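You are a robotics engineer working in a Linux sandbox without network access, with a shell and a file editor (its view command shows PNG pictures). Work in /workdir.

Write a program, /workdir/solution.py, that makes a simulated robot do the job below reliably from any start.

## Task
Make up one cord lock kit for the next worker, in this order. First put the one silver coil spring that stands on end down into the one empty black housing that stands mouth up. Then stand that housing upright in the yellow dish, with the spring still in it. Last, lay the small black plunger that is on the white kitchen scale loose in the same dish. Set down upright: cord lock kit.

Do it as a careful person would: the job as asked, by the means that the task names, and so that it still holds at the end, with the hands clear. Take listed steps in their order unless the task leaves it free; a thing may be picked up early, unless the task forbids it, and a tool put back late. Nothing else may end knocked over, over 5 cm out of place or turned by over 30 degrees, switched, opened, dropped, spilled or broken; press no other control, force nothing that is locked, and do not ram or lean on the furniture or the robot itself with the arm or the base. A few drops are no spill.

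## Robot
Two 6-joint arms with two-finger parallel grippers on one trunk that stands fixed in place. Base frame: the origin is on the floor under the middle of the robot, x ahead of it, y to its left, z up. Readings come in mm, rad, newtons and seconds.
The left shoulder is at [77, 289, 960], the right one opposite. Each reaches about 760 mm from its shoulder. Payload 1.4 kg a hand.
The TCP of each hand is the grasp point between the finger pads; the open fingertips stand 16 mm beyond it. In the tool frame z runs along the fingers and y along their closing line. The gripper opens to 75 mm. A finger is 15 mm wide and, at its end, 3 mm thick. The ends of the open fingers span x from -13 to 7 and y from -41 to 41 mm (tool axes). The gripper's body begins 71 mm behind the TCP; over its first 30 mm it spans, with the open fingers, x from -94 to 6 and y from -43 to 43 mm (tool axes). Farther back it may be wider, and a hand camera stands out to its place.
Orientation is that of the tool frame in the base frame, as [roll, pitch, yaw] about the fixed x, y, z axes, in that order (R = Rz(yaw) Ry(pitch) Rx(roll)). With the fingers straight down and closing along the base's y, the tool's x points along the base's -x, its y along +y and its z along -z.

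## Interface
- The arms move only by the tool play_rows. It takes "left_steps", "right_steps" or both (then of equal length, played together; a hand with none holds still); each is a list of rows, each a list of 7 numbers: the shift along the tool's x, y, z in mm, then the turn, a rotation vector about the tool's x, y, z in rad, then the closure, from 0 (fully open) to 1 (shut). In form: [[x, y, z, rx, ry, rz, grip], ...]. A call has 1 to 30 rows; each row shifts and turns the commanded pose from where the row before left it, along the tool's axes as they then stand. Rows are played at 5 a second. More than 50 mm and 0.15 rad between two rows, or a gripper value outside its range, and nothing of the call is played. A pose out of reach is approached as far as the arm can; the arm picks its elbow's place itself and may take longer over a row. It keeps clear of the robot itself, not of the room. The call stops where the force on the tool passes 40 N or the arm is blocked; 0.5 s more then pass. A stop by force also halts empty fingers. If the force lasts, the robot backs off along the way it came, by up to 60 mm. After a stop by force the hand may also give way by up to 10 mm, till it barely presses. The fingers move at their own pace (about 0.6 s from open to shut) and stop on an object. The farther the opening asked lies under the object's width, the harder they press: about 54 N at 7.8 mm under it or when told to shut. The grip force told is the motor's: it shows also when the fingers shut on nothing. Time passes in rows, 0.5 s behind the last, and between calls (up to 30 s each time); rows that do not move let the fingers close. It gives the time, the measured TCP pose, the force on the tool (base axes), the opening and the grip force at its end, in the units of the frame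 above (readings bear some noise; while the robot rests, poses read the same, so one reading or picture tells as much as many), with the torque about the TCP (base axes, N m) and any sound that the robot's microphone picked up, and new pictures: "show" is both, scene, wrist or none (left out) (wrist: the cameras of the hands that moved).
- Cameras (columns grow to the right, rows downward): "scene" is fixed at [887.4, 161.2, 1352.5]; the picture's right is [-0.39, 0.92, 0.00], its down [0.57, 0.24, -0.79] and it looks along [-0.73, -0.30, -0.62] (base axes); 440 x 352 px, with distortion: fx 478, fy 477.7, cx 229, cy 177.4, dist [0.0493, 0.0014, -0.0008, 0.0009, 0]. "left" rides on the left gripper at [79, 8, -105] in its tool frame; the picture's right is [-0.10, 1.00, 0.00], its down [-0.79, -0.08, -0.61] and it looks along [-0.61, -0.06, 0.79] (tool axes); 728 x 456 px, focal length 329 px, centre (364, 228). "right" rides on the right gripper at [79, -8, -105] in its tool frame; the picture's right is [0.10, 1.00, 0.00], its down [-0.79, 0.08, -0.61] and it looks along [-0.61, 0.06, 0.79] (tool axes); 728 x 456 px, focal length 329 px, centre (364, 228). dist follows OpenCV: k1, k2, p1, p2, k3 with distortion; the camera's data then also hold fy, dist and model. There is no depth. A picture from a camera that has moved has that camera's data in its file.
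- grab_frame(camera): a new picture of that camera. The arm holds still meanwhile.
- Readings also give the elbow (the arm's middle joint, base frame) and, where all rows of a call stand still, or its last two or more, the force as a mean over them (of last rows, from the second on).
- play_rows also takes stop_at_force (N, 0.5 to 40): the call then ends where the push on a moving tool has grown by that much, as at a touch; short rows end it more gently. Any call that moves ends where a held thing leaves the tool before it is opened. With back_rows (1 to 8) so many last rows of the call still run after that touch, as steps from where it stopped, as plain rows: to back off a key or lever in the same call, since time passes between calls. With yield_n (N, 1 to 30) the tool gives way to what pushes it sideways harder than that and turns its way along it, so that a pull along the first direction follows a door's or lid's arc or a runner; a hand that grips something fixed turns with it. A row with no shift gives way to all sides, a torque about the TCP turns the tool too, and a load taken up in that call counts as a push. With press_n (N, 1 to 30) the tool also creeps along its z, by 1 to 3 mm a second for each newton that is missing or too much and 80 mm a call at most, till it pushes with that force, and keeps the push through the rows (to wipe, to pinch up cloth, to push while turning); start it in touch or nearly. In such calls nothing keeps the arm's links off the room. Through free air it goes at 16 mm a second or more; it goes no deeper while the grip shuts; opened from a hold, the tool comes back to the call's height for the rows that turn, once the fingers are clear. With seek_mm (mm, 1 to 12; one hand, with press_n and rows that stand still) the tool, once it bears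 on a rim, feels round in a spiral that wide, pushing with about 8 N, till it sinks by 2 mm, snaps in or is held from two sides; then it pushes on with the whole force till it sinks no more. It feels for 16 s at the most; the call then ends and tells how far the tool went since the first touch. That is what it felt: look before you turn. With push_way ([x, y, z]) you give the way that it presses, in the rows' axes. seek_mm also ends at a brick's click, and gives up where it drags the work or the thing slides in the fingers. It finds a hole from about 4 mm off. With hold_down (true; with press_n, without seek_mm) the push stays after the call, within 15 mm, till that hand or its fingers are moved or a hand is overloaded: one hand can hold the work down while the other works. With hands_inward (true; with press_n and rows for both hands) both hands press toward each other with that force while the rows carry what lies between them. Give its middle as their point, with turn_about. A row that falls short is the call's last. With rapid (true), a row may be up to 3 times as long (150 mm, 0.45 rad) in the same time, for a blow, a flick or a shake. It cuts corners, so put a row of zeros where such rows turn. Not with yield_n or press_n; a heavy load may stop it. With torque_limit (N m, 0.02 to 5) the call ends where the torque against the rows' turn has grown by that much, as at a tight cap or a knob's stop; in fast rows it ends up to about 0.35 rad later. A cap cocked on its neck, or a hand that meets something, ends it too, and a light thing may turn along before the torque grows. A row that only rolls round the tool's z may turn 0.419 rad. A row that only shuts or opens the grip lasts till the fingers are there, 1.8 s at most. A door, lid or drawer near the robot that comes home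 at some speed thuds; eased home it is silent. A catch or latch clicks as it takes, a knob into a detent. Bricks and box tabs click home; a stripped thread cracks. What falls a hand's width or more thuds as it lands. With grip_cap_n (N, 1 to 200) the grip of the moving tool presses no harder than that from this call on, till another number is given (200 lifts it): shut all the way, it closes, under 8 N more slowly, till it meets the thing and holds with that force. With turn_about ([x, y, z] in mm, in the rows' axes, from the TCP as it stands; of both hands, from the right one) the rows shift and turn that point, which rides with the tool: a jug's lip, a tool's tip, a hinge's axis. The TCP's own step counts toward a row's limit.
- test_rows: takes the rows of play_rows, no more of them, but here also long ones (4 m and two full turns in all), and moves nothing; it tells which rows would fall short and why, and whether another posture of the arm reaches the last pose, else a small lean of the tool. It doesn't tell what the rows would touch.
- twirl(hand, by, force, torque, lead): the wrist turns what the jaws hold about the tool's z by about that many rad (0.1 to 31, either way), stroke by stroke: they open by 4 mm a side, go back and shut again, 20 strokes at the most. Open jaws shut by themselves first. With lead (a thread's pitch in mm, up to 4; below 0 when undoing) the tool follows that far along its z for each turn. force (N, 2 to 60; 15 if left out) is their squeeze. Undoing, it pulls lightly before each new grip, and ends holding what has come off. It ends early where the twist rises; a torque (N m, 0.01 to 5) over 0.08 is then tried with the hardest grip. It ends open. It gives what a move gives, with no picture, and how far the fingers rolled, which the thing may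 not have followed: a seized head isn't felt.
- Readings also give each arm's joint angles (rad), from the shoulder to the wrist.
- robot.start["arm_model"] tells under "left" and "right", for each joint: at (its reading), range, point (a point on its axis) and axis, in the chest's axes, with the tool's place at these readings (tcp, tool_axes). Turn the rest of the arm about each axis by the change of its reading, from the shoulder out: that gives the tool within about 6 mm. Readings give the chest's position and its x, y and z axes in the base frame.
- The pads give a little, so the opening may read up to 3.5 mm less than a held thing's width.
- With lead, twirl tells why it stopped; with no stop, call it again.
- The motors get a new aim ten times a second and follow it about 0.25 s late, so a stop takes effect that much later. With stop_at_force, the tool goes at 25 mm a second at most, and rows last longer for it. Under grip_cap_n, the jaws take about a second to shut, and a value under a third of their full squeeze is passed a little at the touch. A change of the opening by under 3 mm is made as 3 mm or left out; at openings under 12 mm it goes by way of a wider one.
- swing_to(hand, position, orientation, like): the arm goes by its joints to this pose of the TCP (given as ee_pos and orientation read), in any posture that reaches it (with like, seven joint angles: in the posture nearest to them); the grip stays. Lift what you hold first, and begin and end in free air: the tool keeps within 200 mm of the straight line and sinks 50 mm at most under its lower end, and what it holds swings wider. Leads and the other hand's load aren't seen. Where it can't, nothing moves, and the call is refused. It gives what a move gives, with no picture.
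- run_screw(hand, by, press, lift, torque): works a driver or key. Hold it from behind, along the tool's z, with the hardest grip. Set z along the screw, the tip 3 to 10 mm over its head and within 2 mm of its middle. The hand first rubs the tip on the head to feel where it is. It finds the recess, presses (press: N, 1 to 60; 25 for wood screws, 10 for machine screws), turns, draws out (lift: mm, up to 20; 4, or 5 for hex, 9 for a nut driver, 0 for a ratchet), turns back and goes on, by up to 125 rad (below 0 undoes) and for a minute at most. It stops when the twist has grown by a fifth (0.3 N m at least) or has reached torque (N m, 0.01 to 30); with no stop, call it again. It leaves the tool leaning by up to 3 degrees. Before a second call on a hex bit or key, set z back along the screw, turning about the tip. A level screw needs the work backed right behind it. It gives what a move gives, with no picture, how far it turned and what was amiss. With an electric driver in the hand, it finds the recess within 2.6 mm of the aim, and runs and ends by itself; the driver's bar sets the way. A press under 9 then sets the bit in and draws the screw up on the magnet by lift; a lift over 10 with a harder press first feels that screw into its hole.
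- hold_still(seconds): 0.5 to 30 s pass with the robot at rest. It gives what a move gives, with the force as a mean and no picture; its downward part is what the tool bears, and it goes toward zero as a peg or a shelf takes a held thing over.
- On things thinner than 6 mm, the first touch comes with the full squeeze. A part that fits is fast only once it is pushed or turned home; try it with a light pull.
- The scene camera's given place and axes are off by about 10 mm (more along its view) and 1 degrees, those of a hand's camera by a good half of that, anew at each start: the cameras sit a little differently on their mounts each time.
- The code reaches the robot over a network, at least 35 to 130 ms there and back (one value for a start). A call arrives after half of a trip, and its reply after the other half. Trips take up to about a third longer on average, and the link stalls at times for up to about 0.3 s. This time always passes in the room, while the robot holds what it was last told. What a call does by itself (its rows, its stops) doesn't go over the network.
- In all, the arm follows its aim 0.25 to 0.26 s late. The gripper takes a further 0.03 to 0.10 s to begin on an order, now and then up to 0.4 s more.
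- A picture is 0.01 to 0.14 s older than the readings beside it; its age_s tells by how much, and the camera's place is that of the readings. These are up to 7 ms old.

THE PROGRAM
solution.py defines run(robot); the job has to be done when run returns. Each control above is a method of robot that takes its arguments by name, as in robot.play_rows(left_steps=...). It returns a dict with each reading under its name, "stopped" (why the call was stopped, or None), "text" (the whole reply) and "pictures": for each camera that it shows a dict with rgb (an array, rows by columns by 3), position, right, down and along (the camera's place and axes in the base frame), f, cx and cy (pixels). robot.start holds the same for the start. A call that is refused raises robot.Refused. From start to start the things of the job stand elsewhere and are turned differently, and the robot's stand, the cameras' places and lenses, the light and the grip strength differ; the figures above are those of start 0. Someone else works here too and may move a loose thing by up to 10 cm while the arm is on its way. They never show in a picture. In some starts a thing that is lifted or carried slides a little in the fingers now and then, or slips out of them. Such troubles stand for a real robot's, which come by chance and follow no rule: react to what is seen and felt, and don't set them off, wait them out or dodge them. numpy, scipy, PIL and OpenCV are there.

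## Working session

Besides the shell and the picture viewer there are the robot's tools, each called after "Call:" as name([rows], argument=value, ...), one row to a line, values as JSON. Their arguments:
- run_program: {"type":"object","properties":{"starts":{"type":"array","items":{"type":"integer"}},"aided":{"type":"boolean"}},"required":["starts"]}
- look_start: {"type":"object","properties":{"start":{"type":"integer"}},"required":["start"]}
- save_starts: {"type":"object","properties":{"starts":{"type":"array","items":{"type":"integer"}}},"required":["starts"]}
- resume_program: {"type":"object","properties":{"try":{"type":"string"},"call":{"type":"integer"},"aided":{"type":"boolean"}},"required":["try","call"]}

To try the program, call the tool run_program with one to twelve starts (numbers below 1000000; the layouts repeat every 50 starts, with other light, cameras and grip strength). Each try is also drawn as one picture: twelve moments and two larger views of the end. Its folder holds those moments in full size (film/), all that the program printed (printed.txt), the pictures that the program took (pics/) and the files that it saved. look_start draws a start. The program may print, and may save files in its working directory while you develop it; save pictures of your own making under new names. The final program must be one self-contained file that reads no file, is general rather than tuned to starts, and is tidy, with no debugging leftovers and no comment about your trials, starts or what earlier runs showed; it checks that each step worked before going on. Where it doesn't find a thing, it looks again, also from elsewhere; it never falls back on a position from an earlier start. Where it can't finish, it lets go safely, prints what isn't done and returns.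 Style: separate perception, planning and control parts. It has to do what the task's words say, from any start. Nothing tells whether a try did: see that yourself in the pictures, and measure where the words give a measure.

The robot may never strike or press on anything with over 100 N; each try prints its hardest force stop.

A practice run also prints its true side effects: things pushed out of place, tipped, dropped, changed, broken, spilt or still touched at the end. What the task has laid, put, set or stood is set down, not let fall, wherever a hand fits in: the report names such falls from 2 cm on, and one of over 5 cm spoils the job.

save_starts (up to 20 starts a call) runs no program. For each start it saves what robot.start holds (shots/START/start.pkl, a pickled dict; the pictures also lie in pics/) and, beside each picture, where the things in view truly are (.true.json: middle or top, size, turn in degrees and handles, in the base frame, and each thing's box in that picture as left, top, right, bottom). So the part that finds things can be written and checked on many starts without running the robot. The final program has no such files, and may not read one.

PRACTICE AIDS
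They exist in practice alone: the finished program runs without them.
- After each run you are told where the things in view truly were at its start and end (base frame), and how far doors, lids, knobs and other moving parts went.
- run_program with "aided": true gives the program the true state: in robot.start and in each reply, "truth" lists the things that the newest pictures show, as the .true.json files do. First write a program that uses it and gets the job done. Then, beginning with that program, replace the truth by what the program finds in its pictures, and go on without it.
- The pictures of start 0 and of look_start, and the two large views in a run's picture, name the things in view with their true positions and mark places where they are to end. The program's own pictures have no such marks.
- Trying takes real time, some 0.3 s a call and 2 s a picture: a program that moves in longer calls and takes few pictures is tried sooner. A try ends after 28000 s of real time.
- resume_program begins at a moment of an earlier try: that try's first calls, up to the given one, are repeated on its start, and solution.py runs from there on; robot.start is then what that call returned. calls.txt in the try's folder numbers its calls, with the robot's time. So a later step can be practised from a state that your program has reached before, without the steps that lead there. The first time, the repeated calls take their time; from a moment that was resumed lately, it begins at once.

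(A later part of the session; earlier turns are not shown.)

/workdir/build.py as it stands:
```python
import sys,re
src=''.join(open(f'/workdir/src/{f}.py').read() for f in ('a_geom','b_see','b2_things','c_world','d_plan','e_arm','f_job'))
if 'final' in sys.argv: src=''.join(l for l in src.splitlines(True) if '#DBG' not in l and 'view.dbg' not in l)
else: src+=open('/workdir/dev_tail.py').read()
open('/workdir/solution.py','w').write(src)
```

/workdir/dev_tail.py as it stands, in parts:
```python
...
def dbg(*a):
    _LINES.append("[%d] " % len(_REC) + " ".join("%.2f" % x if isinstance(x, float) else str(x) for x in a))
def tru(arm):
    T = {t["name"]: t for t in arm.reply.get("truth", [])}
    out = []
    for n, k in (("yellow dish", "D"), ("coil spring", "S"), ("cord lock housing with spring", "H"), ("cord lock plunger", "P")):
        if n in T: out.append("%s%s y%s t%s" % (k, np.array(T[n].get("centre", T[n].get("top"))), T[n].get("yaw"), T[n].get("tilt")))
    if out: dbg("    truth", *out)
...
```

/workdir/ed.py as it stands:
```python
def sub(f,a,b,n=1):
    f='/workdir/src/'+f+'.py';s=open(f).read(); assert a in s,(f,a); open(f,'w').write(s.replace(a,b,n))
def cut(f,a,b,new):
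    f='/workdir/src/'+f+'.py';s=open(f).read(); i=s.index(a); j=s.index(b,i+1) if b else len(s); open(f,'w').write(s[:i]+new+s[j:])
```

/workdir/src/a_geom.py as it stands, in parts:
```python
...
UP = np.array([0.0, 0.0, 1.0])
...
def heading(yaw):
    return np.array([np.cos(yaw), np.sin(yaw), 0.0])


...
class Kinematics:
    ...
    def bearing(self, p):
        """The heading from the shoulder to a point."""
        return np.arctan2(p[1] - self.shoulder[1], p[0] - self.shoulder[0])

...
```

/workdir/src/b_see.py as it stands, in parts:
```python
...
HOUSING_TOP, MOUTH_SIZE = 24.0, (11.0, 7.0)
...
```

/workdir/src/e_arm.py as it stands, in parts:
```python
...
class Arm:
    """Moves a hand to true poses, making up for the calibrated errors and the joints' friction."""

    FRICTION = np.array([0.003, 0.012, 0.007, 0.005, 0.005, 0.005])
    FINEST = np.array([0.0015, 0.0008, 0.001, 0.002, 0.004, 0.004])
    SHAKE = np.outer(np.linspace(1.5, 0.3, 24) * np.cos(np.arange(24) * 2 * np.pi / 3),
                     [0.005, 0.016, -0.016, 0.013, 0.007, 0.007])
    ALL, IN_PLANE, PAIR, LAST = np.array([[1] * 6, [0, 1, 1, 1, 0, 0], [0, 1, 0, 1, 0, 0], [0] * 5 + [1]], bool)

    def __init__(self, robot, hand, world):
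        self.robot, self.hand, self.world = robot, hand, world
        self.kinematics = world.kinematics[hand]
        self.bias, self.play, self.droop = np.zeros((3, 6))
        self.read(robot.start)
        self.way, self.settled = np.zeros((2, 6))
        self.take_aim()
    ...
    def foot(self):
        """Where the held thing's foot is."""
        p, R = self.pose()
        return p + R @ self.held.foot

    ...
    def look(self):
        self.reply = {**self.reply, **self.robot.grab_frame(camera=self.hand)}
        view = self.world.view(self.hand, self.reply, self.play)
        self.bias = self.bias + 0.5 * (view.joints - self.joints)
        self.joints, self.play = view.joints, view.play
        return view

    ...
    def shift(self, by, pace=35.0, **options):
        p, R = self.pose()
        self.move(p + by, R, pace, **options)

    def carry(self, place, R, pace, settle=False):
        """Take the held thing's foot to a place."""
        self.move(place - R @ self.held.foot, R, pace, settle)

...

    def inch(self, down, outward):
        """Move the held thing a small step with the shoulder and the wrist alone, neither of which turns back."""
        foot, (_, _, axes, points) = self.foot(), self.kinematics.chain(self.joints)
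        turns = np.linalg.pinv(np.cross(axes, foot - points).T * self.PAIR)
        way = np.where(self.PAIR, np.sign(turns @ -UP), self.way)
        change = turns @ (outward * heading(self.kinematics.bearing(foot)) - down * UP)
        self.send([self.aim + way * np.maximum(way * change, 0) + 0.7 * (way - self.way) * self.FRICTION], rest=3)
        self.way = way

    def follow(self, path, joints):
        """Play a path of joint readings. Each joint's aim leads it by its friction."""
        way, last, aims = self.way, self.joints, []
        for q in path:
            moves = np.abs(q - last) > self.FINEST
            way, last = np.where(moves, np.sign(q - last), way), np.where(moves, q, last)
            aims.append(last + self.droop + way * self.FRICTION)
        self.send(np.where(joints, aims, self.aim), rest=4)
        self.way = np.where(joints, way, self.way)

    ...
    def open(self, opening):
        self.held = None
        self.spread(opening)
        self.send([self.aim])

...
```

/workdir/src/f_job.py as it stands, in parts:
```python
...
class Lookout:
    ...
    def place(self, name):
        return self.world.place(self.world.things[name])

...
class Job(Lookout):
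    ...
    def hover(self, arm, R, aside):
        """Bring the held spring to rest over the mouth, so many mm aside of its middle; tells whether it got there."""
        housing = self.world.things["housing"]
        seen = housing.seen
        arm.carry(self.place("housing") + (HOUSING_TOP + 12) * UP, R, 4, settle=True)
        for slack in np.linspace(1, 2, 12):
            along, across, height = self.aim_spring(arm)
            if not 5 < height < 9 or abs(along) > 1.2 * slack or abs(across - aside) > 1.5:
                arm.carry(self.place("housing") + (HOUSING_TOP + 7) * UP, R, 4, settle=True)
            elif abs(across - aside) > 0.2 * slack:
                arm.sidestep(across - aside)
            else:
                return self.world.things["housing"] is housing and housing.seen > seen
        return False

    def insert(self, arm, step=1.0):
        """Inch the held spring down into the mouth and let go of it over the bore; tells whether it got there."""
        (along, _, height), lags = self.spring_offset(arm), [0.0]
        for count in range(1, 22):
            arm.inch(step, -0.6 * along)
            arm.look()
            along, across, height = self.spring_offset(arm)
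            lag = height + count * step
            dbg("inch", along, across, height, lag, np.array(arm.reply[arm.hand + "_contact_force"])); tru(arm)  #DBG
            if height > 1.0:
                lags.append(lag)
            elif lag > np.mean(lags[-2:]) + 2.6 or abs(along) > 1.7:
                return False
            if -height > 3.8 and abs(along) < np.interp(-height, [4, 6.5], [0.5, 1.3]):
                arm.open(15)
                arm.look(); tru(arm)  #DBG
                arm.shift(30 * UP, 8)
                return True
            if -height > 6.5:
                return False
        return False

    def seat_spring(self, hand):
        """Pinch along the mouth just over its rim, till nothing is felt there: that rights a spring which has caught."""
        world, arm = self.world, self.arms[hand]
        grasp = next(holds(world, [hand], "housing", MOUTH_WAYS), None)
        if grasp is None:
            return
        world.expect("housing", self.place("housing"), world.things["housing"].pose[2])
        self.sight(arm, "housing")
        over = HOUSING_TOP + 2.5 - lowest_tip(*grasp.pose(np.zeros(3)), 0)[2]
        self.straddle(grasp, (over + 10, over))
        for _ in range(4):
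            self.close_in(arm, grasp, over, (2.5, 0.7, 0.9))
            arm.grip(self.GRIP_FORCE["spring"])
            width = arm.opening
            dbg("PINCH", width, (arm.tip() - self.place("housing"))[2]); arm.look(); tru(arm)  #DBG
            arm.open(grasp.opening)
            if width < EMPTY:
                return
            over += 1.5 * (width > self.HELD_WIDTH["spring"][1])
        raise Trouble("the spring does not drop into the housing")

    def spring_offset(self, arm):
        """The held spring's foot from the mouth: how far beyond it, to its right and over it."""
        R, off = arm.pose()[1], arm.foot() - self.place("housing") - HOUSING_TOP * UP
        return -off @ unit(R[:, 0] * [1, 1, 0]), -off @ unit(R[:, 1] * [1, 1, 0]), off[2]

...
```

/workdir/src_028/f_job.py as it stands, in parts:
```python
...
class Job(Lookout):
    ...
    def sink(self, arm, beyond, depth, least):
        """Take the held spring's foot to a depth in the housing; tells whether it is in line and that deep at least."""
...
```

```bash
cd /workdir && cat src/b_see.py src/b2_things.py
```

```text
# ---------------------------------------------------------------- perception: shapes

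def ring(radius, z, count=32):
    angles = np.arange(count) * 2 * np.pi / count
    return np.c_[radius * np.cos(angles), radius * np.sin(angles), np.full(count, float(z))]


def plate(length, width, z, corner=0.0):
    """The edge of a level rectangle, its length along x, with round corners."""
    arc = ring(1.0, 0.0, 24) @ turn([0, 0, np.pi / 24]).T
    return arc * corner + np.sign(arc) * [length / 2 - corner, width / 2 - corner, 0] + z * UP


SCALE_SIZE, SCALE_TOP, SCALE_KEY = (220.0, 170.0), 18.0, (86.0, 55.0)
DISH_RADIUS, DISH_RIM, DISH_FLOOR = 60.0, 37.0, 7.0
SPRING_WIDTH, SPRING_LENGTH = 6.0, 17.0
HOUSING_TOP, MOUTH_SIZE = 24.0, (11.0, 7.0)
PLUNGER_LENGTH, PLUNGER_WIDTH, PLUNGER_HEIGHT = 16.0, 11.0, 6.0

SHAPES = {
    "scale": np.vstack([plate(*SCALE_SIZE, z, 20.0) for z in (17.6, 12.3)]),
    "dish": np.vstack([ring(59.2, 36.3, 48), ring(50.3, 14.0, 48), ring(34.0, 0.0, 48)]),
    "spring": np.vstack([ring(SPRING_WIDTH / 2, z, 16) for z in (0.3, SPRING_LENGTH - 0.3)]),
    "housing": plate(*MOUTH_SIZE, HOUSING_TOP),
    "plunger": np.vstack([plate(PLUNGER_LENGTH, PLUNGER_WIDTH, z, 1.0) for z in (0.2, PLUNGER_HEIGHT - 0.2)]
                         + [[[PLUNGER_LENGTH / 2 + 3, y, z] for y in (-1.5, 1.5) for z in (1.5, 4.5)]]),
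}
HOUSING_BODY = np.vstack([plate(11.5, 10.0, 0.0, 2.5), plate(18.0, 11.5, 6.3, 3.5),
                          plate(17.5, 11.4, 19.3, 3.5), plate(13.6, 9.9, HOUSING_TOP, 2.4)])
# One finger in the tool frame; y counts outward from its pad.
FINGER_END = np.array([[6.0, 0.15, 16], [6.0, 2.83, 16], [-4.9, 0.15, 16],
                       [6.3, 6.2, -4], [6.3, 0.15, -4], [-22.4, 0.15, -4]])
FINGER_ROOT = np.array([[6.0, 31, -68], [6.0, 27, -45], [6.0, 0, -68], [-52.0, 0, -68]])


def finger(points, side, opening):
    return (points + [0, opening / 2, 0]) * [1, side, 1]


def lowest_tip(p, R, opening):
    corners = p + np.vstack([finger(FINGER_END[:3], side, opening) for side in (-1, 1)]) @ R.T
    return corners[corners[:, 2].argmin()]


# ---------------------------------------------------------------- perception: pictures

class Camera:
    def __init__(self, p, R, f, centre):
        self.p, self.R, self.f, self.centre = p, R, f, centre

    def project(self, X):
        c = (X - self.p) @ self.R
        return self.centre + self.f * c[..., :2] / np.maximum(c[..., 2:], 1e-3)

    def ray(self, uv):
        xy = (np.asarray(uv) - self.centre) / self.f
        return unit(np.concatenate([xy, np.ones_like(xy[..., :1])], -1) @ self.R.T)

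    def on_level(self, uv, z):
        ray = self.ray(uv)
        return self.p + ray * (z - self.p[2]) / np.minimum(ray[..., 2:], -1e-3)

    def pixels_per_mm(self, X):
        return self.f / max((X - self.p) @ self.R[:, 2], 1e-3)

    def slope(self, X, normals):
        """How far each point's image moves along its normal per mm that the point moves."""
        c = (X - self.p) @ self.R
        along = -(normals * c[:, :2]).sum(1) / c[:, 2]
        return (np.c_[normals, along] * self.f / c[:, 2:]) @ self.R.T


def sample(image, uv, outside=np.nan):
    """Image values at pixel coordinates, in which the first pixel's middle is (0.5, 0.5)."""
    return map_coordinates(image, [uv[..., 1] - 0.5, uv[..., 0] - 0.5], np.float32, order=1, cval=outside)


def blur(image, sigma):
    return cv2.GaussianBlur(image, (0, 0), sigma)


def disc(radius):
    size = 2 * int(round(radius)) + 1
    return cv2.getStructuringElement(cv2.MORPH_ELLIPSE, (size, size))


def fill_hull(mask, uv, value=1):
    hull = cv2.convexHull(np.clip(uv, -2000, 2000).astype(np.float32))
    cv2.fillConvexPoly(mask, np.round((hull - 0.5) * 16).astype(np.int32), value, shift=4)


def outline(camera, points, count):
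    """Points spread along the outline of a convex body, and its outward normals in the picture."""
    corners = points[cv2.convexHull(camera.project(points).astype(np.float32), returnPoints=False)[:, 0]]
    following = np.roll(corners, -1, 0)
    sides = camera.project(following) - camera.project(corners)
    lengths = np.linalg.norm(sides, axis=1)
    ends = np.cumsum(lengths)
    places = (np.arange(count) + 0.5) * ends[-1] / count
    k = np.searchsorted(ends, places)
    back = ((ends[k] - places) / lengths[k])[:, None]
    return following[k] + (corners[k] - following[k]) * back, unit(sides[k] @ [[0, -1], [1, 0]])


def snap(image, uv, normals, reach):
    """Where the image falls outward by the largest share near each point, and the size of that fall."""
    steps = np.arange(-reach - 2, reach + 2.01, 0.25)
    lines = uv[:, None] + normals[:, None] * steps[:, None]
    across = (normals @ [[0, 1], [-1, 0]])[:, None] * 0.7
    profile = sum(sample(image, lines + k * across) for k in (-1, 0, 1)) / 3
    fall = np.nan_to_num(profile[:, :-4] - profile[:, 4:])
    steps = steps[2:-2]
    share = fall / (np.nan_to_num(profile[:, 2:-2]) + 15) * (np.abs(steps) <= reach)
    near = np.abs(steps - steps[share.argmax(1)][:, None]) <= 1.0
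    peak = (fall * near).argmax(1)
    height = fall[np.arange(len(uv)), peak]
    weight = (np.abs(steps - steps[peak][:, None]) <= 1.25) * (np.clip(fall - 0.4 * height[:, None], 0, None) + 1e-9)
    return uv + normals * ((weight @ steps) / weight.sum(1))[:, None], height * np.isfinite(profile).all(1)


class Edges:
    """Points of a body's outline (in its own frame), and where a picture shows them."""

    def __init__(self, points, seen, normals, share, place, axes):
        self.points, self.seen, self.normals = points, seen, normals
        self.share, self.place, self.axes = share, place, axes
        self.roughness = 1.0

    @property
    def yaw(self):
        return np.arctan2(self.axes[1, 0], self.axes[0, 0])


def trace(camera, image, clear, shape, place, axes, freedom, reaches, contrast, count=48, keep=None, halo=0.0):
    """Move a convex shape until its outline lies on the image's edges; it is brighter inside.

    freedom is the expected shift (mm) and turn (rad); halo is how many pixels the shape spreads in the image.
    """
    freedom, moved, swell = np.r_[freedom, 0.7], np.zeros(7), halo
    for reach in reaches:
        world, normals = outline(camera, place + shape @ axes.T, count)
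        points = (world - place) @ axes
        wanted = np.ones(count, bool) if keep is None else keep(points)
        seen, fall = snap(image, camera.project(world) + swell * normals, normals, reach)
        wanted &= sample(clear, camera.project(world), 0) > 0.5
        good = wanted & (fall > contrast) & (sample(clear, seen, 0) > 0.5)
        if good.sum() < 6:
            return None
        points, seen, normals = points[good], seen[good], normals[good]
        for _ in range(4):
            world = place + points @ axes.T
            error = ((camera.project(world) - seen) * normals).sum(1) + swell
            slope = camera.slope(world, normals)
            J = np.c_[slope, np.cross(world - place, slope), np.ones(len(slope))] * freedom
            weight = 1 / (1 + (error / (0.25 * reach)) ** 2) / (0.3 * reach) ** 2
            step = -np.linalg.solve(J.T @ (J * weight[:, None]) + np.eye(7), J.T @ (weight * error) + moved)
            moved += step
            step *= freedom
            place, axes, swell = place + step[:3], turn(step[3:6]) @ axes, swell + step[6]
    good = np.abs(error) < max(1.0, reach / 2)
    if good.sum() < 6:
        return None
    return Edges(points[good], (seen - halo * normals)[good], normals[good], good.sum() / wanted.sum(), place, axes)


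class View:
    """One picture with its camera, and the part of it that the gripper leaves clear."""

    def __init__(self, picture):
        self.rgb = np.asarray(picture["rgb"], np.float32)
        self.f, self.centre = picture["f"], np.array([picture["cx"], picture["cy"]], float)
        if picture.get("dist") is not None:
            lens = np.array([[self.f, 0, self.centre[0]], [0, picture["fy"], self.centre[1]], [0, 0, 1]])
            self.rgb = cv2.undistort(self.rgb, lens, np.array(picture["dist"], float))
        axes = np.array([picture["right"], picture["down"], picture["along"]], float).T
        self.camera = Camera(np.array(picture["position"], float), Rotation.from_matrix(axes).as_matrix(),
                             self.f, self.centre)
        self.grey = self.rgb.mean(2)
        self.clear = np.ones_like(self.grey)

    def yellowness(self):
        red, green, blue = cv2.split(blur(self.rgb, 0.6))
        return (np.minimum(red, green) - blue - 0.6 * np.abs(red - green)) / (red + 40)

    def plan(self, middle, half, step):
        """A square grid on the level of middle, its rows along x, and the grid's pixels."""
        ticks = np.arange(-half, half + step / 2, step)
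        grid = middle + np.stack(np.meshgrid(ticks, ticks, [0.0], indexing="ij"), -1)[:, :, 0]
        return grid, self.camera.project(grid)

    def shows(self, X, margin=0):
        """Whether a point and margin pixels around it are in the picture and clear of the gripper."""
        around = self.camera.project(X) + margin * ring(1.0, 0, 8)[:, :2]
        return bool((sample(self.clear, around, 0) > 0.5).all())


class HandView(View):
    """A picture of a hand's camera, with the arm's state and what was found in it."""

    def __init__(self, picture, hand, opening):
        super().__init__(picture)
        self.hand, self.opening = hand, opening
        self.joints = self.torque = self.tool = self.tool_camera = None
        self.play = np.zeros(6)
        self.sightings, self.finger_edges, self.bears_beside = [], [], None

    def mask_gripper(self, margin):
        mask = np.zeros(self.grey.shape, np.uint8)
        for side in (-1, 1):
            for part in (FINGER_END, np.vstack([FINGER_END[3:], FINGER_ROOT])):
                fill_hull(mask, self.tool_camera.project(finger(part, side, self.opening)))
        mask[int(self.tool_camera.project(FINGER_ROOT[2])[1]) - 8:] = 1
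        self.clear = 1 - cv2.dilate(mask, disc(margin)).astype(np.float32)


def inside_plate(size, corner, yaw, half, step):
    """For each cell of a plan grid, its depth in mm inside a turned rounded rectangle."""
    ticks = np.arange(-half, half + step / 2, step)
    cells = np.stack(np.meshgrid(ticks, ticks, indexing="ij"), -1) @ turn(yaw * UP)[:2, :2]
    beyond = np.abs(cells) - np.array(size) / 2 + corner
    return corner - np.linalg.norm(np.maximum(beyond, 0), axis=-1) - np.minimum(beyond.max(-1), 0)


# ---------------------------------------------------------------- perception: the things

SLIDE = (20, 20, 1e-6, 1e-6, 1e-6, 1e-6)
SLIDE_AND_TURN = (20, 20, 1e-6, 1e-6, 1e-6, 0.3)
LOOSE = (30, 30, 15, 0.06, 0.06, 0.15)


def find_fingers(view, within):
    """The outlines of the fingers' ends where they stand against something white."""
    camera, found = view.tool_camera, []
    ground = cv2.dilate(view.grey, disc(6))
    lit = (ground > 0.6 * np.percentile(view.grey, 97)).astype(np.float32)
    shade = view.grey / (ground + 1)
    white = np.where(lit > 0, shade, 0.3).astype(np.float32)
    for side in (-1, 1):
        shape = finger(FINGER_END, side, view.opening)
        column, row = camera.project(shape[0]).astype(int)
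        mask = np.zeros(white.shape, np.uint8)
        fill_hull(mask, camera.project(shape))
        part = np.s_[row - 6:row + 20, column - 20:column + 21]
        inner, outer = mask[part], (cv2.dilate(mask, disc(4)) - mask)[part]
        scores = cv2.matchTemplate(white[row - 6 - within:row + 20 + within, column - 20 - within:column + 21 + within],
                                   (outer / outer.sum() - inner / inner.sum()).astype(np.float32), cv2.TM_CCORR)
        _, score, _, best = cv2.minMaxLoc(scores)
        if score < 0.35:
            continue
        shift = camera.R[:, :2] @ (np.array(best) - within) / camera.pixels_per_mm(shape[0])
        edges = trace(camera, 400 - 100 * shade, cv2.erode(lit, disc(2)), shape, shift, np.eye(3),
                      (3, 3, 3, 0.01, 0.01, 0.01), (3, 2, 2), 12, 140, lambda points: points[:, 2] > 2)
        if edges is not None and edges.share > 0.85 and len(edges.points) >= 35:
            found.append(edges)
    return found


def locate_scale(view, table, guess=None):
    """Roughly where a white rounded rectangle of the scale's size lies: a score, and its place and yaw or None."""
    middle, half, yaws = np.array([500.0, 0.0]), 500, np.arange(0, np.pi, np.pi / 36)
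    if guess is not None:
        middle, half, yaws = guess[:2], 260, [guess[2]]
    grid, uv = view.plan(np.r_[middle, table + SCALE_TOP], half, 5)
    known = sample(view.clear, uv, 0) > 0.5
    values = sample(view.rgb.min(2), uv, 0)
    if known.sum() < 500:
        return 0.0, None
    level = (np.percentile(values[known], 20) + np.percentile(values[known], 98)) / 2
    signs = (np.where(values > level, 1, -1) * known).astype(np.float32)
    best = (0.3, None)
    for yaw in yaws:
        depth = inside_plate(SCALE_SIZE, 20, yaw, 170, 5)
        inner, outer = (cv2.filter2D(signs, -1, (part / part.sum()).astype(np.float32), borderType=cv2.BORDER_CONSTANT)
                        for part in (depth > 0, (depth <= 0) & (depth > -25)))
        score = inner - np.maximum(outer + 0.6, 0)
        k = np.unravel_index(score.argmax(), score.shape)
        if score[k] > best[0]:
            best = (score[k], np.r_[grid[k][:2], yaw])
    return best


def along_scale_side(points):
    return (np.abs(points[:, :2]) < np.array(SCALE_SIZE) / 2 - 25).any(1)


def trace_scale(view, table, pose):
    """The scale's outline, from a rough place and yaw."""
    white = view.rgb.min(2)
    place, axes = np.r_[pose[:2], table], turn(pose[2] * UP)
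    unmarked = cv2.morphologyEx(white, cv2.MORPH_CLOSE, disc(8))
    for image, reaches, keep in ((unmarked, (24, 16, 10, 8), None), (white, (8, 6, 3, 2, 2), along_scale_side)):
        edges = trace(view.camera, image, view.clear, SHAPES["scale"], place, axes, LOOSE, reaches, 8, 170, keep)
        if edges is None:
            return None
        place, axes = edges.place, edges.axes
    return edges if edges.share > 0.88 and len(edges.points) >= 40 else None


def find_scale(view, table, pose):
    edges = trace_scale(view, table, pose)
    if edges is None:
        pose = locate_scale(view, table, pose)[1]
        edges = None if pose is None else trace_scale(view, table, pose)
    return edges


def find_dish(view, table, guess=None):
    """The outline of the dish: near a guessed place, or else round one of the yellow blobs."""
    yellow, places = view.yellowness(), [] if guess is None else [guess]
    mask = cv2.morphologyEx(((yellow > 0.2) & (view.clear > 0.5)).astype(np.uint8), cv2.MORPH_OPEN, disc(2))
    _, _, stats, middles = cv2.connectedComponentsWithStats(mask)
    for k in 1 + np.argsort(-stats[1:, cv2.CC_STAT_AREA])[:3]:
        place = view.camera.on_level(middles[k], table + 25) - 25 * UP
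        if stats[k, cv2.CC_STAT_AREA] > 0.3 * (DISH_RADIUS * view.camera.pixels_per_mm(place)) ** 2 > 60:
            places.append(place)
    for place in places:
        size = min(DISH_RADIUS * view.camera.pixels_per_mm(place), 160)
        edges = trace(view.camera, 100 + 100 * np.clip(yellow, -0.05, 0.3), view.clear, SHAPES["dish"], place, np.eye(3),
                      (30, 30, 4, 0.01, 0.01, 1e-6), (0.5 * size, 0.3 * size, 12, 6, 4, 4), 4, 90,
                      lambda points: points[:, 2] > 10, 1.8)
        if edges is not None and edges.share > 0.65 and len(edges.points) >= 27:
            return edges
    return None


def spots(view, table, bright):
    """Places of small bright or dark things that stand alone on the table, likeliest first."""
    step, height = 2.0, SPRING_LENGTH / 2 if bright else HOUSING_TOP * 0.7
    grid, uv = view.plan(np.array([450.0, 0.0, table + height]), 450, step)
    known = (sample(view.clear, uv, 0) > 0.5) & ((grid - view.camera.p) @ view.camera.R[:, 2] > 30)
    sharpness = view.camera.f / np.linalg.norm(grid - view.camera.p, axis=-1) ** 2 * (view.camera.p[2] - table)
    known &= sharpness > 0.25
    values = np.log(sample(blur(view.rgb.min(2) if bright else view.rgb.max(2), 0.6), uv, 0) + 8)
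    ground = cv2.medianBlur((45 * values).astype(np.uint8), 31).astype(np.float32) / 45
    excess = (values - ground) * known
    strength = blur(excess if bright else -excess, (2.0 if bright else 3.5) / step)
    peaks = (strength == cv2.dilate(strength, disc(15 / step))) & (strength > 0.12) & known
    found = []
    for k in zip(*np.nonzero(peaks)):
        place = grid[k] - height * UP
        score = min(strength[k], prominence(view, place, bright))
        if score > 0.25:
            found.append((score, place))
    return sorted(found, key=lambda spot: -spot[0])


def looks_like_table(log_colour):
    return log_colour.max() < np.log(190) and np.ptp(log_colour) < 0.45


def prominence(view, place, bright):
    """By how much a small thing is brighter, or darker, than all of the table round it."""
    radius, height = (9, SPRING_LENGTH) if bright else (20, HOUSING_TOP)
    points, normals = outline(view.camera, place + np.vstack([ring(radius, 0, 16), ring(radius, height, 16)]), 32)
    gaps = np.array([1.0, 3.0, 6.0])[:, None, None] * max(view.camera.pixels_per_mm(place), 0.7)
    around = view.camera.project(points) + gaps * normals
    clear = sample(view.clear, around)
    if np.isnan(clear).mean() > 0.05 or (clear > 0.5).mean() < 0.6:
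        return 0.0
    own = view.camera.project(place + np.vstack([ring(radius / 5, z * height, 8) for z in (0.3, 0.5, 0.7)]))
    own, around = (np.log(np.stack([sample(view.rgb[..., c], uv, 0) for c in range(3)], -1) + 8)
                   for uv in (own, around[clear > 0.5]))
    ground = np.median(around, 0)
    if not looks_like_table(ground):
        return 0.0
    own, around = (colours.min(1) if bright else -colours.max(1) for colours in (own, around))
    return np.percentile(own, 65) - 2 * np.percentile(around, 90) + np.median(around)


def is_bare(view, place, radius=30.0):
    """Whether the view shows nothing but plain table round a place."""
    grid, uv = view.plan(place, radius + 10, 1.0)
    inside, around = (np.linalg.norm(grid - place, axis=-1) < radius + more for more in (0, 10))
    if not (sample(view.clear, uv[around], 0) > 0.5).all():
        return False
    colours = np.log(np.stack([sample(channel, uv, 0) for channel in cv2.split(view.rgb)], -1) + 8)
    colours[~around] = np.median(colours[inside], 0)
    ground = np.median(colours[inside], 0)
    return looks_like_table(ground) and np.abs(blur(colours, 1.5) - blur(colours, 6.0))[inside].max() < 0.2


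def window(middle, half, zoom=4):
    """The pixel coordinates of a finely sampled square of the picture."""
    ticks = np.arange(-half, half, 1 / zoom)
    return middle + np.stack(np.meshgrid(ticks, ticks), -1)


def nearest_blob(mask, uv, middle, bridge):
    """The pixels of the blob nearest to middle; gaps up to bridge samples wide don't split it."""
    if not mask.any():
        return None
    _, labels = cv2.connectedComponents(cv2.dilate(mask.astype(np.uint8), disc(bridge / 2)))
    labels = labels * mask
    areas = np.bincount(labels.ravel())
    areas[0] = 0
    distance = np.where(areas[labels] > 0.3 * areas.max(), np.linalg.norm(uv - middle, axis=-1), np.inf)
    return uv[labels == labels.flat[distance.argmin()]]


def enclose(camera, pixels, shape, place, axes, freedom, clear=None, halo=0.0):
    """Move a convex shape until it just encloses the pixels: by how many mm it misses, and its outline."""
    normals = ring(1.0, 0, 24)[:, :2]
    seen = pixels[(pixels @ normals.T).argmax(0)]
    if clear is not None:
        free = sample(clear, seen + 1.5 * normals, 0) > 0.5
        if free.sum() < 18:
            return np.inf, None
        normals, seen = normals[free], seen[free]
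    freedom, moved = np.r_[freedom, 0.7], np.zeros(7)
    swell = halo
    for _ in range(8):
        points = shape[(camera.project(place + shape @ axes.T) @ normals.T).argmax(0)]
        world = place + points @ axes.T
        error = ((camera.project(world) - seen) * normals).sum(1) + swell
        slope = camera.slope(world, normals)
        J = np.c_[slope, np.cross(world - place, slope), np.ones(len(slope))] * freedom
        step = -np.linalg.solve(J.T @ J + np.eye(7), J.T @ error + moved)
        moved += step
        step *= freedom
        place, axes, swell = place + step[:3], turn(step[3:6]) @ axes, swell + step[6]
    miss = np.sqrt(np.mean(error ** 2) + 0.25 * (swell - halo) ** 2) / camera.pixels_per_mm(place)
    return miss, Edges(points, seen, normals, 1.0, place, axes)


def glints(view, middle, half, pixels_per_mm, held=False):
    """The cluster of thin bright marks nearest to middle, which is how coiled wire shows."""
    uv, probe, white = window(middle, half), disc(max(2 * pixels_per_mm, 3)), view.rgb.min(2)
    marks = sample(cv2.morphologyEx(white, cv2.MORPH_TOPHAT, probe.max(1, keepdims=True) if held else probe), uv, 0)
    ground, top = np.median(marks), np.percentile(marks, 99.3)
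    if top < 3 * ground + 15:
        return None
    marked = marks > ground + 0.35 * (top - ground)
    if held:
        marked &= sample(white, uv, 0) > 0.6 * np.percentile(sample(white, uv, 0)[marked], 90)
    return nearest_blob(marked, uv, middle, 4 * 2.5 * pixels_per_mm)


def find_spring(view, place):
    """The outline of a spring that stands near a place."""
    camera, middle = view.camera, place + SPRING_LENGTH / 2 * UP
    size = camera.pixels_per_mm(middle)
    pixels = glints(view, camera.project(middle), 20 * size, size)
    if pixels is None:
        return None
    place = camera.on_level(pixels.mean(0), middle[2]) - SPRING_LENGTH / 2 * UP
    miss, edges = enclose(camera, pixels, SHAPES["spring"], place, np.eye(3), SLIDE, view.clear)
    view.dbg = miss
    return edges if miss < 0.6 + 0.5 / size else None


def edge_field(view, middle, half, zoom):
    """The direction of the colour edges in a window, as vectors of twice their angle, at most 1 long."""
    uv = window(middle, half, zoom)
    patch = np.stack([sample(channel, uv, 0) for channel in cv2.split(np.log(blur(view.rgb, 0.5) + 12))], -1)
    known = sample(cv2.erode(view.clear, disc(1)), uv, 0) > 0.5
    dx, dy = cv2.Sobel(patch, -1, 1, 0), cv2.Sobel(patch, -1, 0, 1)
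    xx, yy, xy = (blur((a * b).sum(2), 0.5 * zoom) * known for a, b in ((dx, dx), (dy, dy), (dx, dy)))
    grain = np.median((xx + yy)[known]) if known.any() else 0.0
    return (np.stack([xx - yy, 2 * xy], -1) / (xx + yy + 4 * grain + 1e-6)[..., None]).astype(np.float32)


def match_housing(view, place, yaws, within, zoom=2):
    """The score, mouth's pixel and yaw at which the outlines of a housing and its mouth lie best along edges."""
    camera, top = view.camera, place + HOUSING_TOP * UP
    middle, size = camera.project((place + top) / 2), camera.pixels_per_mm(top)
    half, reach = int(20 * size) + 2, int(within * size) + 1
    field, best = edge_field(view, middle, half + reach, zoom), (0.0, middle, 0.0)
    for yaw in yaws:
        score = 1.0
        for shape, count in ((HOUSING_BODY, 80), (SHAPES["housing"], 40)):
            points, normals = outline(camera, place + shape @ turn(yaw * UP).T, count)
            columns, rows = np.clip(np.round((camera.project(points) - middle + half) * zoom), 0, 2 * half * zoom - 1).T
            pattern = np.zeros((2 * half * zoom, 2 * half * zoom, 2), np.float32)
            nx, ny = normals.T
            np.add.at(pattern, (rows.astype(int), columns.astype(int)), np.c_[nx * nx - ny * ny, 2 * nx * ny] / count)
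            score = score * np.sqrt(np.maximum(cv2.matchTemplate(field, pattern, cv2.TM_CCORR), 0))
        _, peak, _, at = cv2.minMaxLoc(score)
        if peak > best[0]:
            best = peak, camera.project(top) + np.array(at) / zoom - reach, yaw
    return best


def find_housing(view, place):
    """The edge of the mouth of a housing that stands near a place; it is rough if the spring glints in it."""
    yaw = 0.0
    for turns, within, zoom, least in ((np.arange(0, 180, 10), 14, 2, 0.25), (np.arange(-8, 9, 2), 2, 3, 0.42)):
        score, pixel, yaw = match_housing(view, place, yaw + np.radians(turns), within, zoom)
        view.dbg = score
        if score < least:
            return None
        place = view.camera.on_level(pixel, place[2] + HOUSING_TOP) - HOUSING_TOP * UP
    edges = trace_mouth(view, place, yaw, view.clear) if glint_in_mouth(view, place, yaw) < 1.2 else None
    return edges or rough_mouth(view, place, yaw)


def track_housing(view, place, yaw):
    """Find a housing of known place and yaw again in a view too flat to tell its distance."""
    score, pixel, _ = match_housing(view, place, [yaw], 6, 3)
    view.dbg = score
    top = place + HOUSING_TOP * UP
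    shift = view.camera.R[:, :2] @ (pixel - view.camera.project(top)) / view.camera.pixels_per_mm(top)
    return rough_mouth(view, place + shift, yaw) if score > 0.42 else None


def rough_mouth(view, place, yaw):
    axes = turn(yaw * UP)
    points, normals = outline(view.camera, place + SHAPES["housing"] @ axes.T, 24)
    edges = Edges((points - place) @ axes, view.camera.project(points), normals, 1.0, place, axes)
    edges.roughness = 3.0
    return edges


def trace_mouth(view, place, yaw, clear):
    reach = max(1.0, 0.7 * view.camera.pixels_per_mm(place))
    edges = trace(view.camera, 1000 - view.grey, clear, SHAPES["housing"], place, turn(yaw * UP),
                  SLIDE_AND_TURN, (reach, reach, 1.0), 3, 44, along_mouth_side)
    return edges if edges is not None and edges.share > 0.7 else None


def along_mouth_side(points):
    return (np.abs(points[:, :2]) < np.array(MOUTH_SIZE) / 2 - 1).any(1)


def find_upright(view, name, place, within, possible):
    """The spring or the housing: at a place, or else at a likely spot within some mm of it, where that is possible."""
    def places():
        if view.shows(place + 15 * UP):
            yield place
        yield from [spot for _, spot in spots(view, place[2], name == "spring")
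                    if np.linalg.norm(spot - place) < within and possible(spot)][:4]

    finds = ((find_spring if name == "spring" else find_housing)(view, spot) for spot in places())
    return next((edges for edges in finds if edges is not None and possible(edges.place)), None)


def dark_marks(view, place, within, avoid):
    """Places of the plunger-sized dark marks near a place, strongest first, but none near those to avoid."""
    step, lift = 1.5, PLUNGER_HEIGHT / 2 * UP
    grid, uv = view.plan(place + lift, within + 20, step)
    values = np.log(sample(view.rgb.max(2), uv, 0) + 8)
    strength = blur(cv2.morphologyEx(values, cv2.MORPH_BLACKHAT, disc(13 / step)), 3.5 / step)
    peaks = (strength == cv2.dilate(strength, disc(9 / step))) & (strength > 0.2) & (sample(view.clear, uv, 0) > 0.5)
    peaks &= np.linalg.norm(grid - place - lift, axis=-1) < within
    for point in avoid:
        peaks &= np.linalg.norm(grid - view.camera.on_level(view.camera.project(point), grid[0, 0, 2]), axis=-1) > 13
    return grid[peaks][np.argsort(-strength[peaks])] - lift


def find_plunger(view, place, within, avoid):
    """The dark mark near a place that best has the plunger's outline."""
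    fits = [outline_plunger(view, mark) for mark in dark_marks(view, place, within, avoid)[:4]]
    miss, edges = min(fits, key=lambda fit: fit[0], default=(np.inf, None))
    view.dbg = miss
    return edges if miss < 1.0 else None


def outline_plunger(view, place):
    """By how many mm a plunger lying near a place misses the sharp edges there, and its outline."""
    camera = view.camera
    middle, size = camera.project(place + PLUNGER_HEIGHT / 2 * UP), camera.pixels_per_mm(place)
    uv = window(middle, 16 * size)
    smooth = blur(view.grey, 0.7)
    steepness = sample(np.hypot(cv2.Sobel(smooth, -1, 1, 0), cv2.Sobel(smooth, -1, 0, 1)) * view.clear, uv, 0)
    pixels = nearest_blob(steepness > 0.5 * np.percentile(steepness, 99.5), uv, middle, 8 * size)
    if pixels is None:
        return np.inf, None
    fits = (enclose(camera, pixels, SHAPES["plunger"], place, turn(yaw * UP), (20, 20, 1e-6, 1e-6, 1e-6, 1.0),
                    view.clear, 1.2) for yaw in np.arange(8) * np.pi / 4)
    return min(fits, key=lambda fit: fit[0])


def spring_slide(view, foot, axes):
    """How far along the fingers the held spring's foot shows from where it should be, in mm, or None."""
    camera, middle = view.tool_camera, foot + axes[:, 2] * SPRING_LENGTH / 3
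    size = camera.pixels_per_mm(middle)
    pixels = glints(view, camera.project(middle), 12 * size, size, True)
    if pixels is None:
        return None
    way = camera.project(foot + [0, 0, 0.5]) - camera.project(foot - [0, 0, 0.5])
    expected = (camera.project(foot + SHAPES["spring"] @ axes.T) @ way).max()
    return ((pixels @ way).max() - expected) / (way @ way)


def glint_in_mouth(view, place, yaw):
    """How much brighter than the housing's rim the brightest part of its inside is, as a ratio."""
    grid, uv = view.plan(place + HOUSING_TOP * UP, 9, 0.25)
    values = sample(view.rgb.min(2), uv, 0)
    beyond = (np.abs((grid - place) @ turn(yaw * UP))[..., :2] - np.array(MOUTH_SIZE) / 2).max(-1)
    return np.percentile(values[beyond < -0.3], 96) / (np.median(values[(beyond > 0.2) & (beyond < 1.4)]) + 3)
```

```bash
cd /workdir && cat ed.py && cp -r src src_038 && cat > p1.py <<'EOF'
from ed import *
cut('f_job', '    def insert(self, arm, step=1.0):', '    def seat_spring(self, hand):', '''    def sink(self, arm, depth, middle=True, settle=False):
        """Lower the held spring's foot to a depth in the mouth, or in its middle; gives its offset and depth."""
        along, _, height = self.spring_offset(arm)
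        arm.shift(-middle * along * heading(arm.kinematics.bearing(arm.foot())) - (height + depth) * UP, 2.0,
                  settle=settle, joints=arm.IN_PLANE)
        along, _, height = self.spring_offset(arm)
        dbg("sink", depth, settle, along, -height); arm.look(); tru(arm)  #DBG
        return along, -height

    def insert(self, arm):
        """Lower the held spring into the mouth and let go of it over the bore; tells whether it got there."""
        along, depth = self.sink(arm, 4.5)
        if 1.5 < depth < 3.0 and -0.9 < along < 1.3:
            along, depth = self.sink(arm, 5.8, middle=False)
            depth -= 0.5 * (depth < 3.5)
        if abs(along) > 2.0 or depth < 3.0:
            return False
        for slack in np.linspace(0.5, 1.3, 6):
            if abs(along) < slack and 3.5 < depth < 7.7:
                arm.open(15)
                arm.look(); tru(arm)  #DBG
                arm.shift(30 * UP, 8)
                return True
            along, depth = self.sink(arm, 5.8, settle=True)
        return False

''')
cut('e_arm', '    def inch(self, down, outward):', '    def follow(self, path, joints):', '')
sub('e_arm', 'ALL, IN_PLANE, PAIR, LAST = np.array([[1] * 6, [0, 1, 1, 1, 0, 0], [0, 1, 0, 1, 0, 0], [0] * 5 + [1]], bool)', 'ALL, IN_PLANE, LAST = np.array([[1] * 6, [0, 1, 1, 1, 0, 0], [0] * 5 + [1]], bool)')
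sub('f_job', '''        if 1.5 < depth < 3.0 and -0.9 < along < 1.3:
            along, depth = self.sink(arm, 5.8, middle=False)
            depth -= 0.5 * (depth < 3.5)
        if abs(along) > 2.0 or depth < 3.0:
            return False
''', '''        entered = depth > 3.0
        if not entered and depth > 1.5 and -0.9 < along < 1.3:
            along, depth = self.sink(arm, 5.8, middle=False)
            entered = depth > 3.5
        if not entered or abs(along) > 2.0:
            return False
''')
sub('f_job', '''            if not 5 < height < 9 or abs(along) > 1.2 * slack or abs(across - aside) > 1.5:
                arm.carry(self.place("housing") + (HOUSING_TOP + 7) * UP, R, 4, settle=True)''', '''            if not 3.5 < height < 8.5 or abs(along) > 1.2 * slack or abs(across - aside) > 1.5:
                arm.carry(self.place("housing") + (HOUSING_TOP + 6) * UP, R, 4, settle=True)''')
EOF
python p1.py && cat > ins.sh <<'EOF'
#!/bin/bash
for d in runs/$1_*; do echo "== $d $(grep -E 'SPRING' $d/dbg.txt | head -1) $(grep -E 'PINCH' $d/dbg.txt | awk '{printf " pinch %s",$3}') glint $(grep glint $d/dbg.txt | awk '{printf " %s",$NF}' | awk '{for(i=NF-3;i<=NF;i++)printf " %s",$i}')"; grep -E "\] (sink|aim)" $d/dbg.txt | sed -E 's/ +/ /g' | awk '/aim/{last=$0} /sink/{ if(last!="")printf("\n%s ::",last); last=""; printf(" %s%s:%.1f/%.1f",$3,substr($4,1,1),$5,$6)} END{print ""}' | grep -v '^$'; done 2>/dev/null | cut -c1-260
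EOF
python build.py && python -c "import solution" && ./ins.sh 030 | head -20; cat dev_tail.py
```

```text
def sub(f,a,b,n=1):
    f='/workdir/src/'+f+'.py';s=open(f).read(); assert a in s,(f,a); open(f,'w').write(s.replace(a,b,n))
def cut(f,a,b,new):
    f='/workdir/src/'+f+'.py';s=open(f).read(); i=s.index(a); j=s.index(b,i+1) if b else len(s); open(f,'w').write(s[:i]+new+s[j:])
== runs/030_start100 [60] SPRING right [ 0.0 -0.2]  pinch 0.00 glint  3.61 3.69 3.61 1.60
[100] aim [-0.1 -0.1 6.7] :: 4.50F:0.5/4.3 5.80T:-0.2/5.8
== runs/030_start102 [66] SPRING left [ 0.0 -0.1]  pinch 0.00 glint  2.29 2.11 4.09 2.08
[102] aim [ 0.6 -0.1 6.7] :: 4.50F:0.2/3.9
== runs/030_start103 [61] SPRING right [ 0.0 -0.2]  pinch 0.00 glint  0.58 1.90 2.45 2.31
[105] aim [1.2 0.3 7.6] :: 4.50F:1.9/1.6
[116] aim [ 0.5 -0.1 6.9] :: 4.50F:1.7/3.3 5.80T:0.5/6.0
== runs/030_start104 [60] SPRING right [0.0 0.4]  pinch 0.00 glint  2.41 3.59 3.71 1.60
[94] aim [-0.1 -0.0 5.2] :: 4.50F:-1.1/3.8 5.80T:-0.1/6.0
== runs/030_start131 [69] SPRING right [ 0.0 -0.1]  pinch 0.00 glint  2.04 1.75 2.16 1.95
[109] aim [-0.1 0.1 6.5] :: 4.50F:-0.4/3.4 5.80T:-0.6/5.9
== runs/030_start132 [60] SPRING right [ 0.0 -0.2]  pinch 0.00 glint  3.30 3.51 2.82 2.85
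[98] aim [-1.1 0.0 6.0] :: 4.50F:-1.1/4.5 5.80T:-0.9/6.4 5.80T:0.4/5.0
== runs/030_start133   glint 
== runs/030_start134 [63] SPRING right [ 0.0 -0.0]  glint  0.37 0.41 0.32 0.66
[100] aim [-0.4 0.0 6.2] :: 4.50F:-1.6/1.7 5.50F:-2.2/4.8
[111] aim [0.7 0.0 5.8] :: 4.50F:-0.8/4.4 5.80T:0.0/4.0


import pickle, traceback
np.set_printoptions(suppress=True, linewidth=250, precision=1, floatmode="fixed", legacy="1.25")
_LINES, _REC = [], []
def dbg(*a):
    _LINES.append("[%d] " % len(_REC) + " ".join("%.2f" % x if isinstance(x, float) else str(x) for x in a))
def tru(arm):
    T = {t["name"]: t for t in arm.reply.get("truth", [])}
    out = []
    for n, k in (("yellow dish", "D"), ("coil spring", "S"), ("cord lock housing with spring", "H"), ("cord lock plunger", "P")):
        if n in T: out.append("%s%s y%s t%s" % (k, np.array(T[n].get("centre", T[n].get("top"))), T[n].get("yaw"), T[n].get("tilt")))
    if out: dbg("    truth", *out)
class _Rec:
    def __init__(s, robot):
        s.robot, s.start, s.Refused = robot, robot.start, robot.Refused
    def __getattr__(s, name):
        def call(**kw):
            r = getattr(s.robot, name)(**kw)
            c = dict(r); c["pictures"] = {k: dict(p, rgb=cv2.imencode(".png", p["rgb"])[1]) for k, p in (r.get("pictures") or {}).items()}
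            _REC.append((name, kw, c))
            return r
        return call
_main = run
def run(robot):
    try:
        _main(_Rec(robot))
    except Exception:
        print(traceback.format_exc()[-900:])
    open("dbg.txt", "w").write("\n".join(_LINES) + "\n")
    pickle.dump((robot.start, _REC), open("rec.pkl", "wb"))
```

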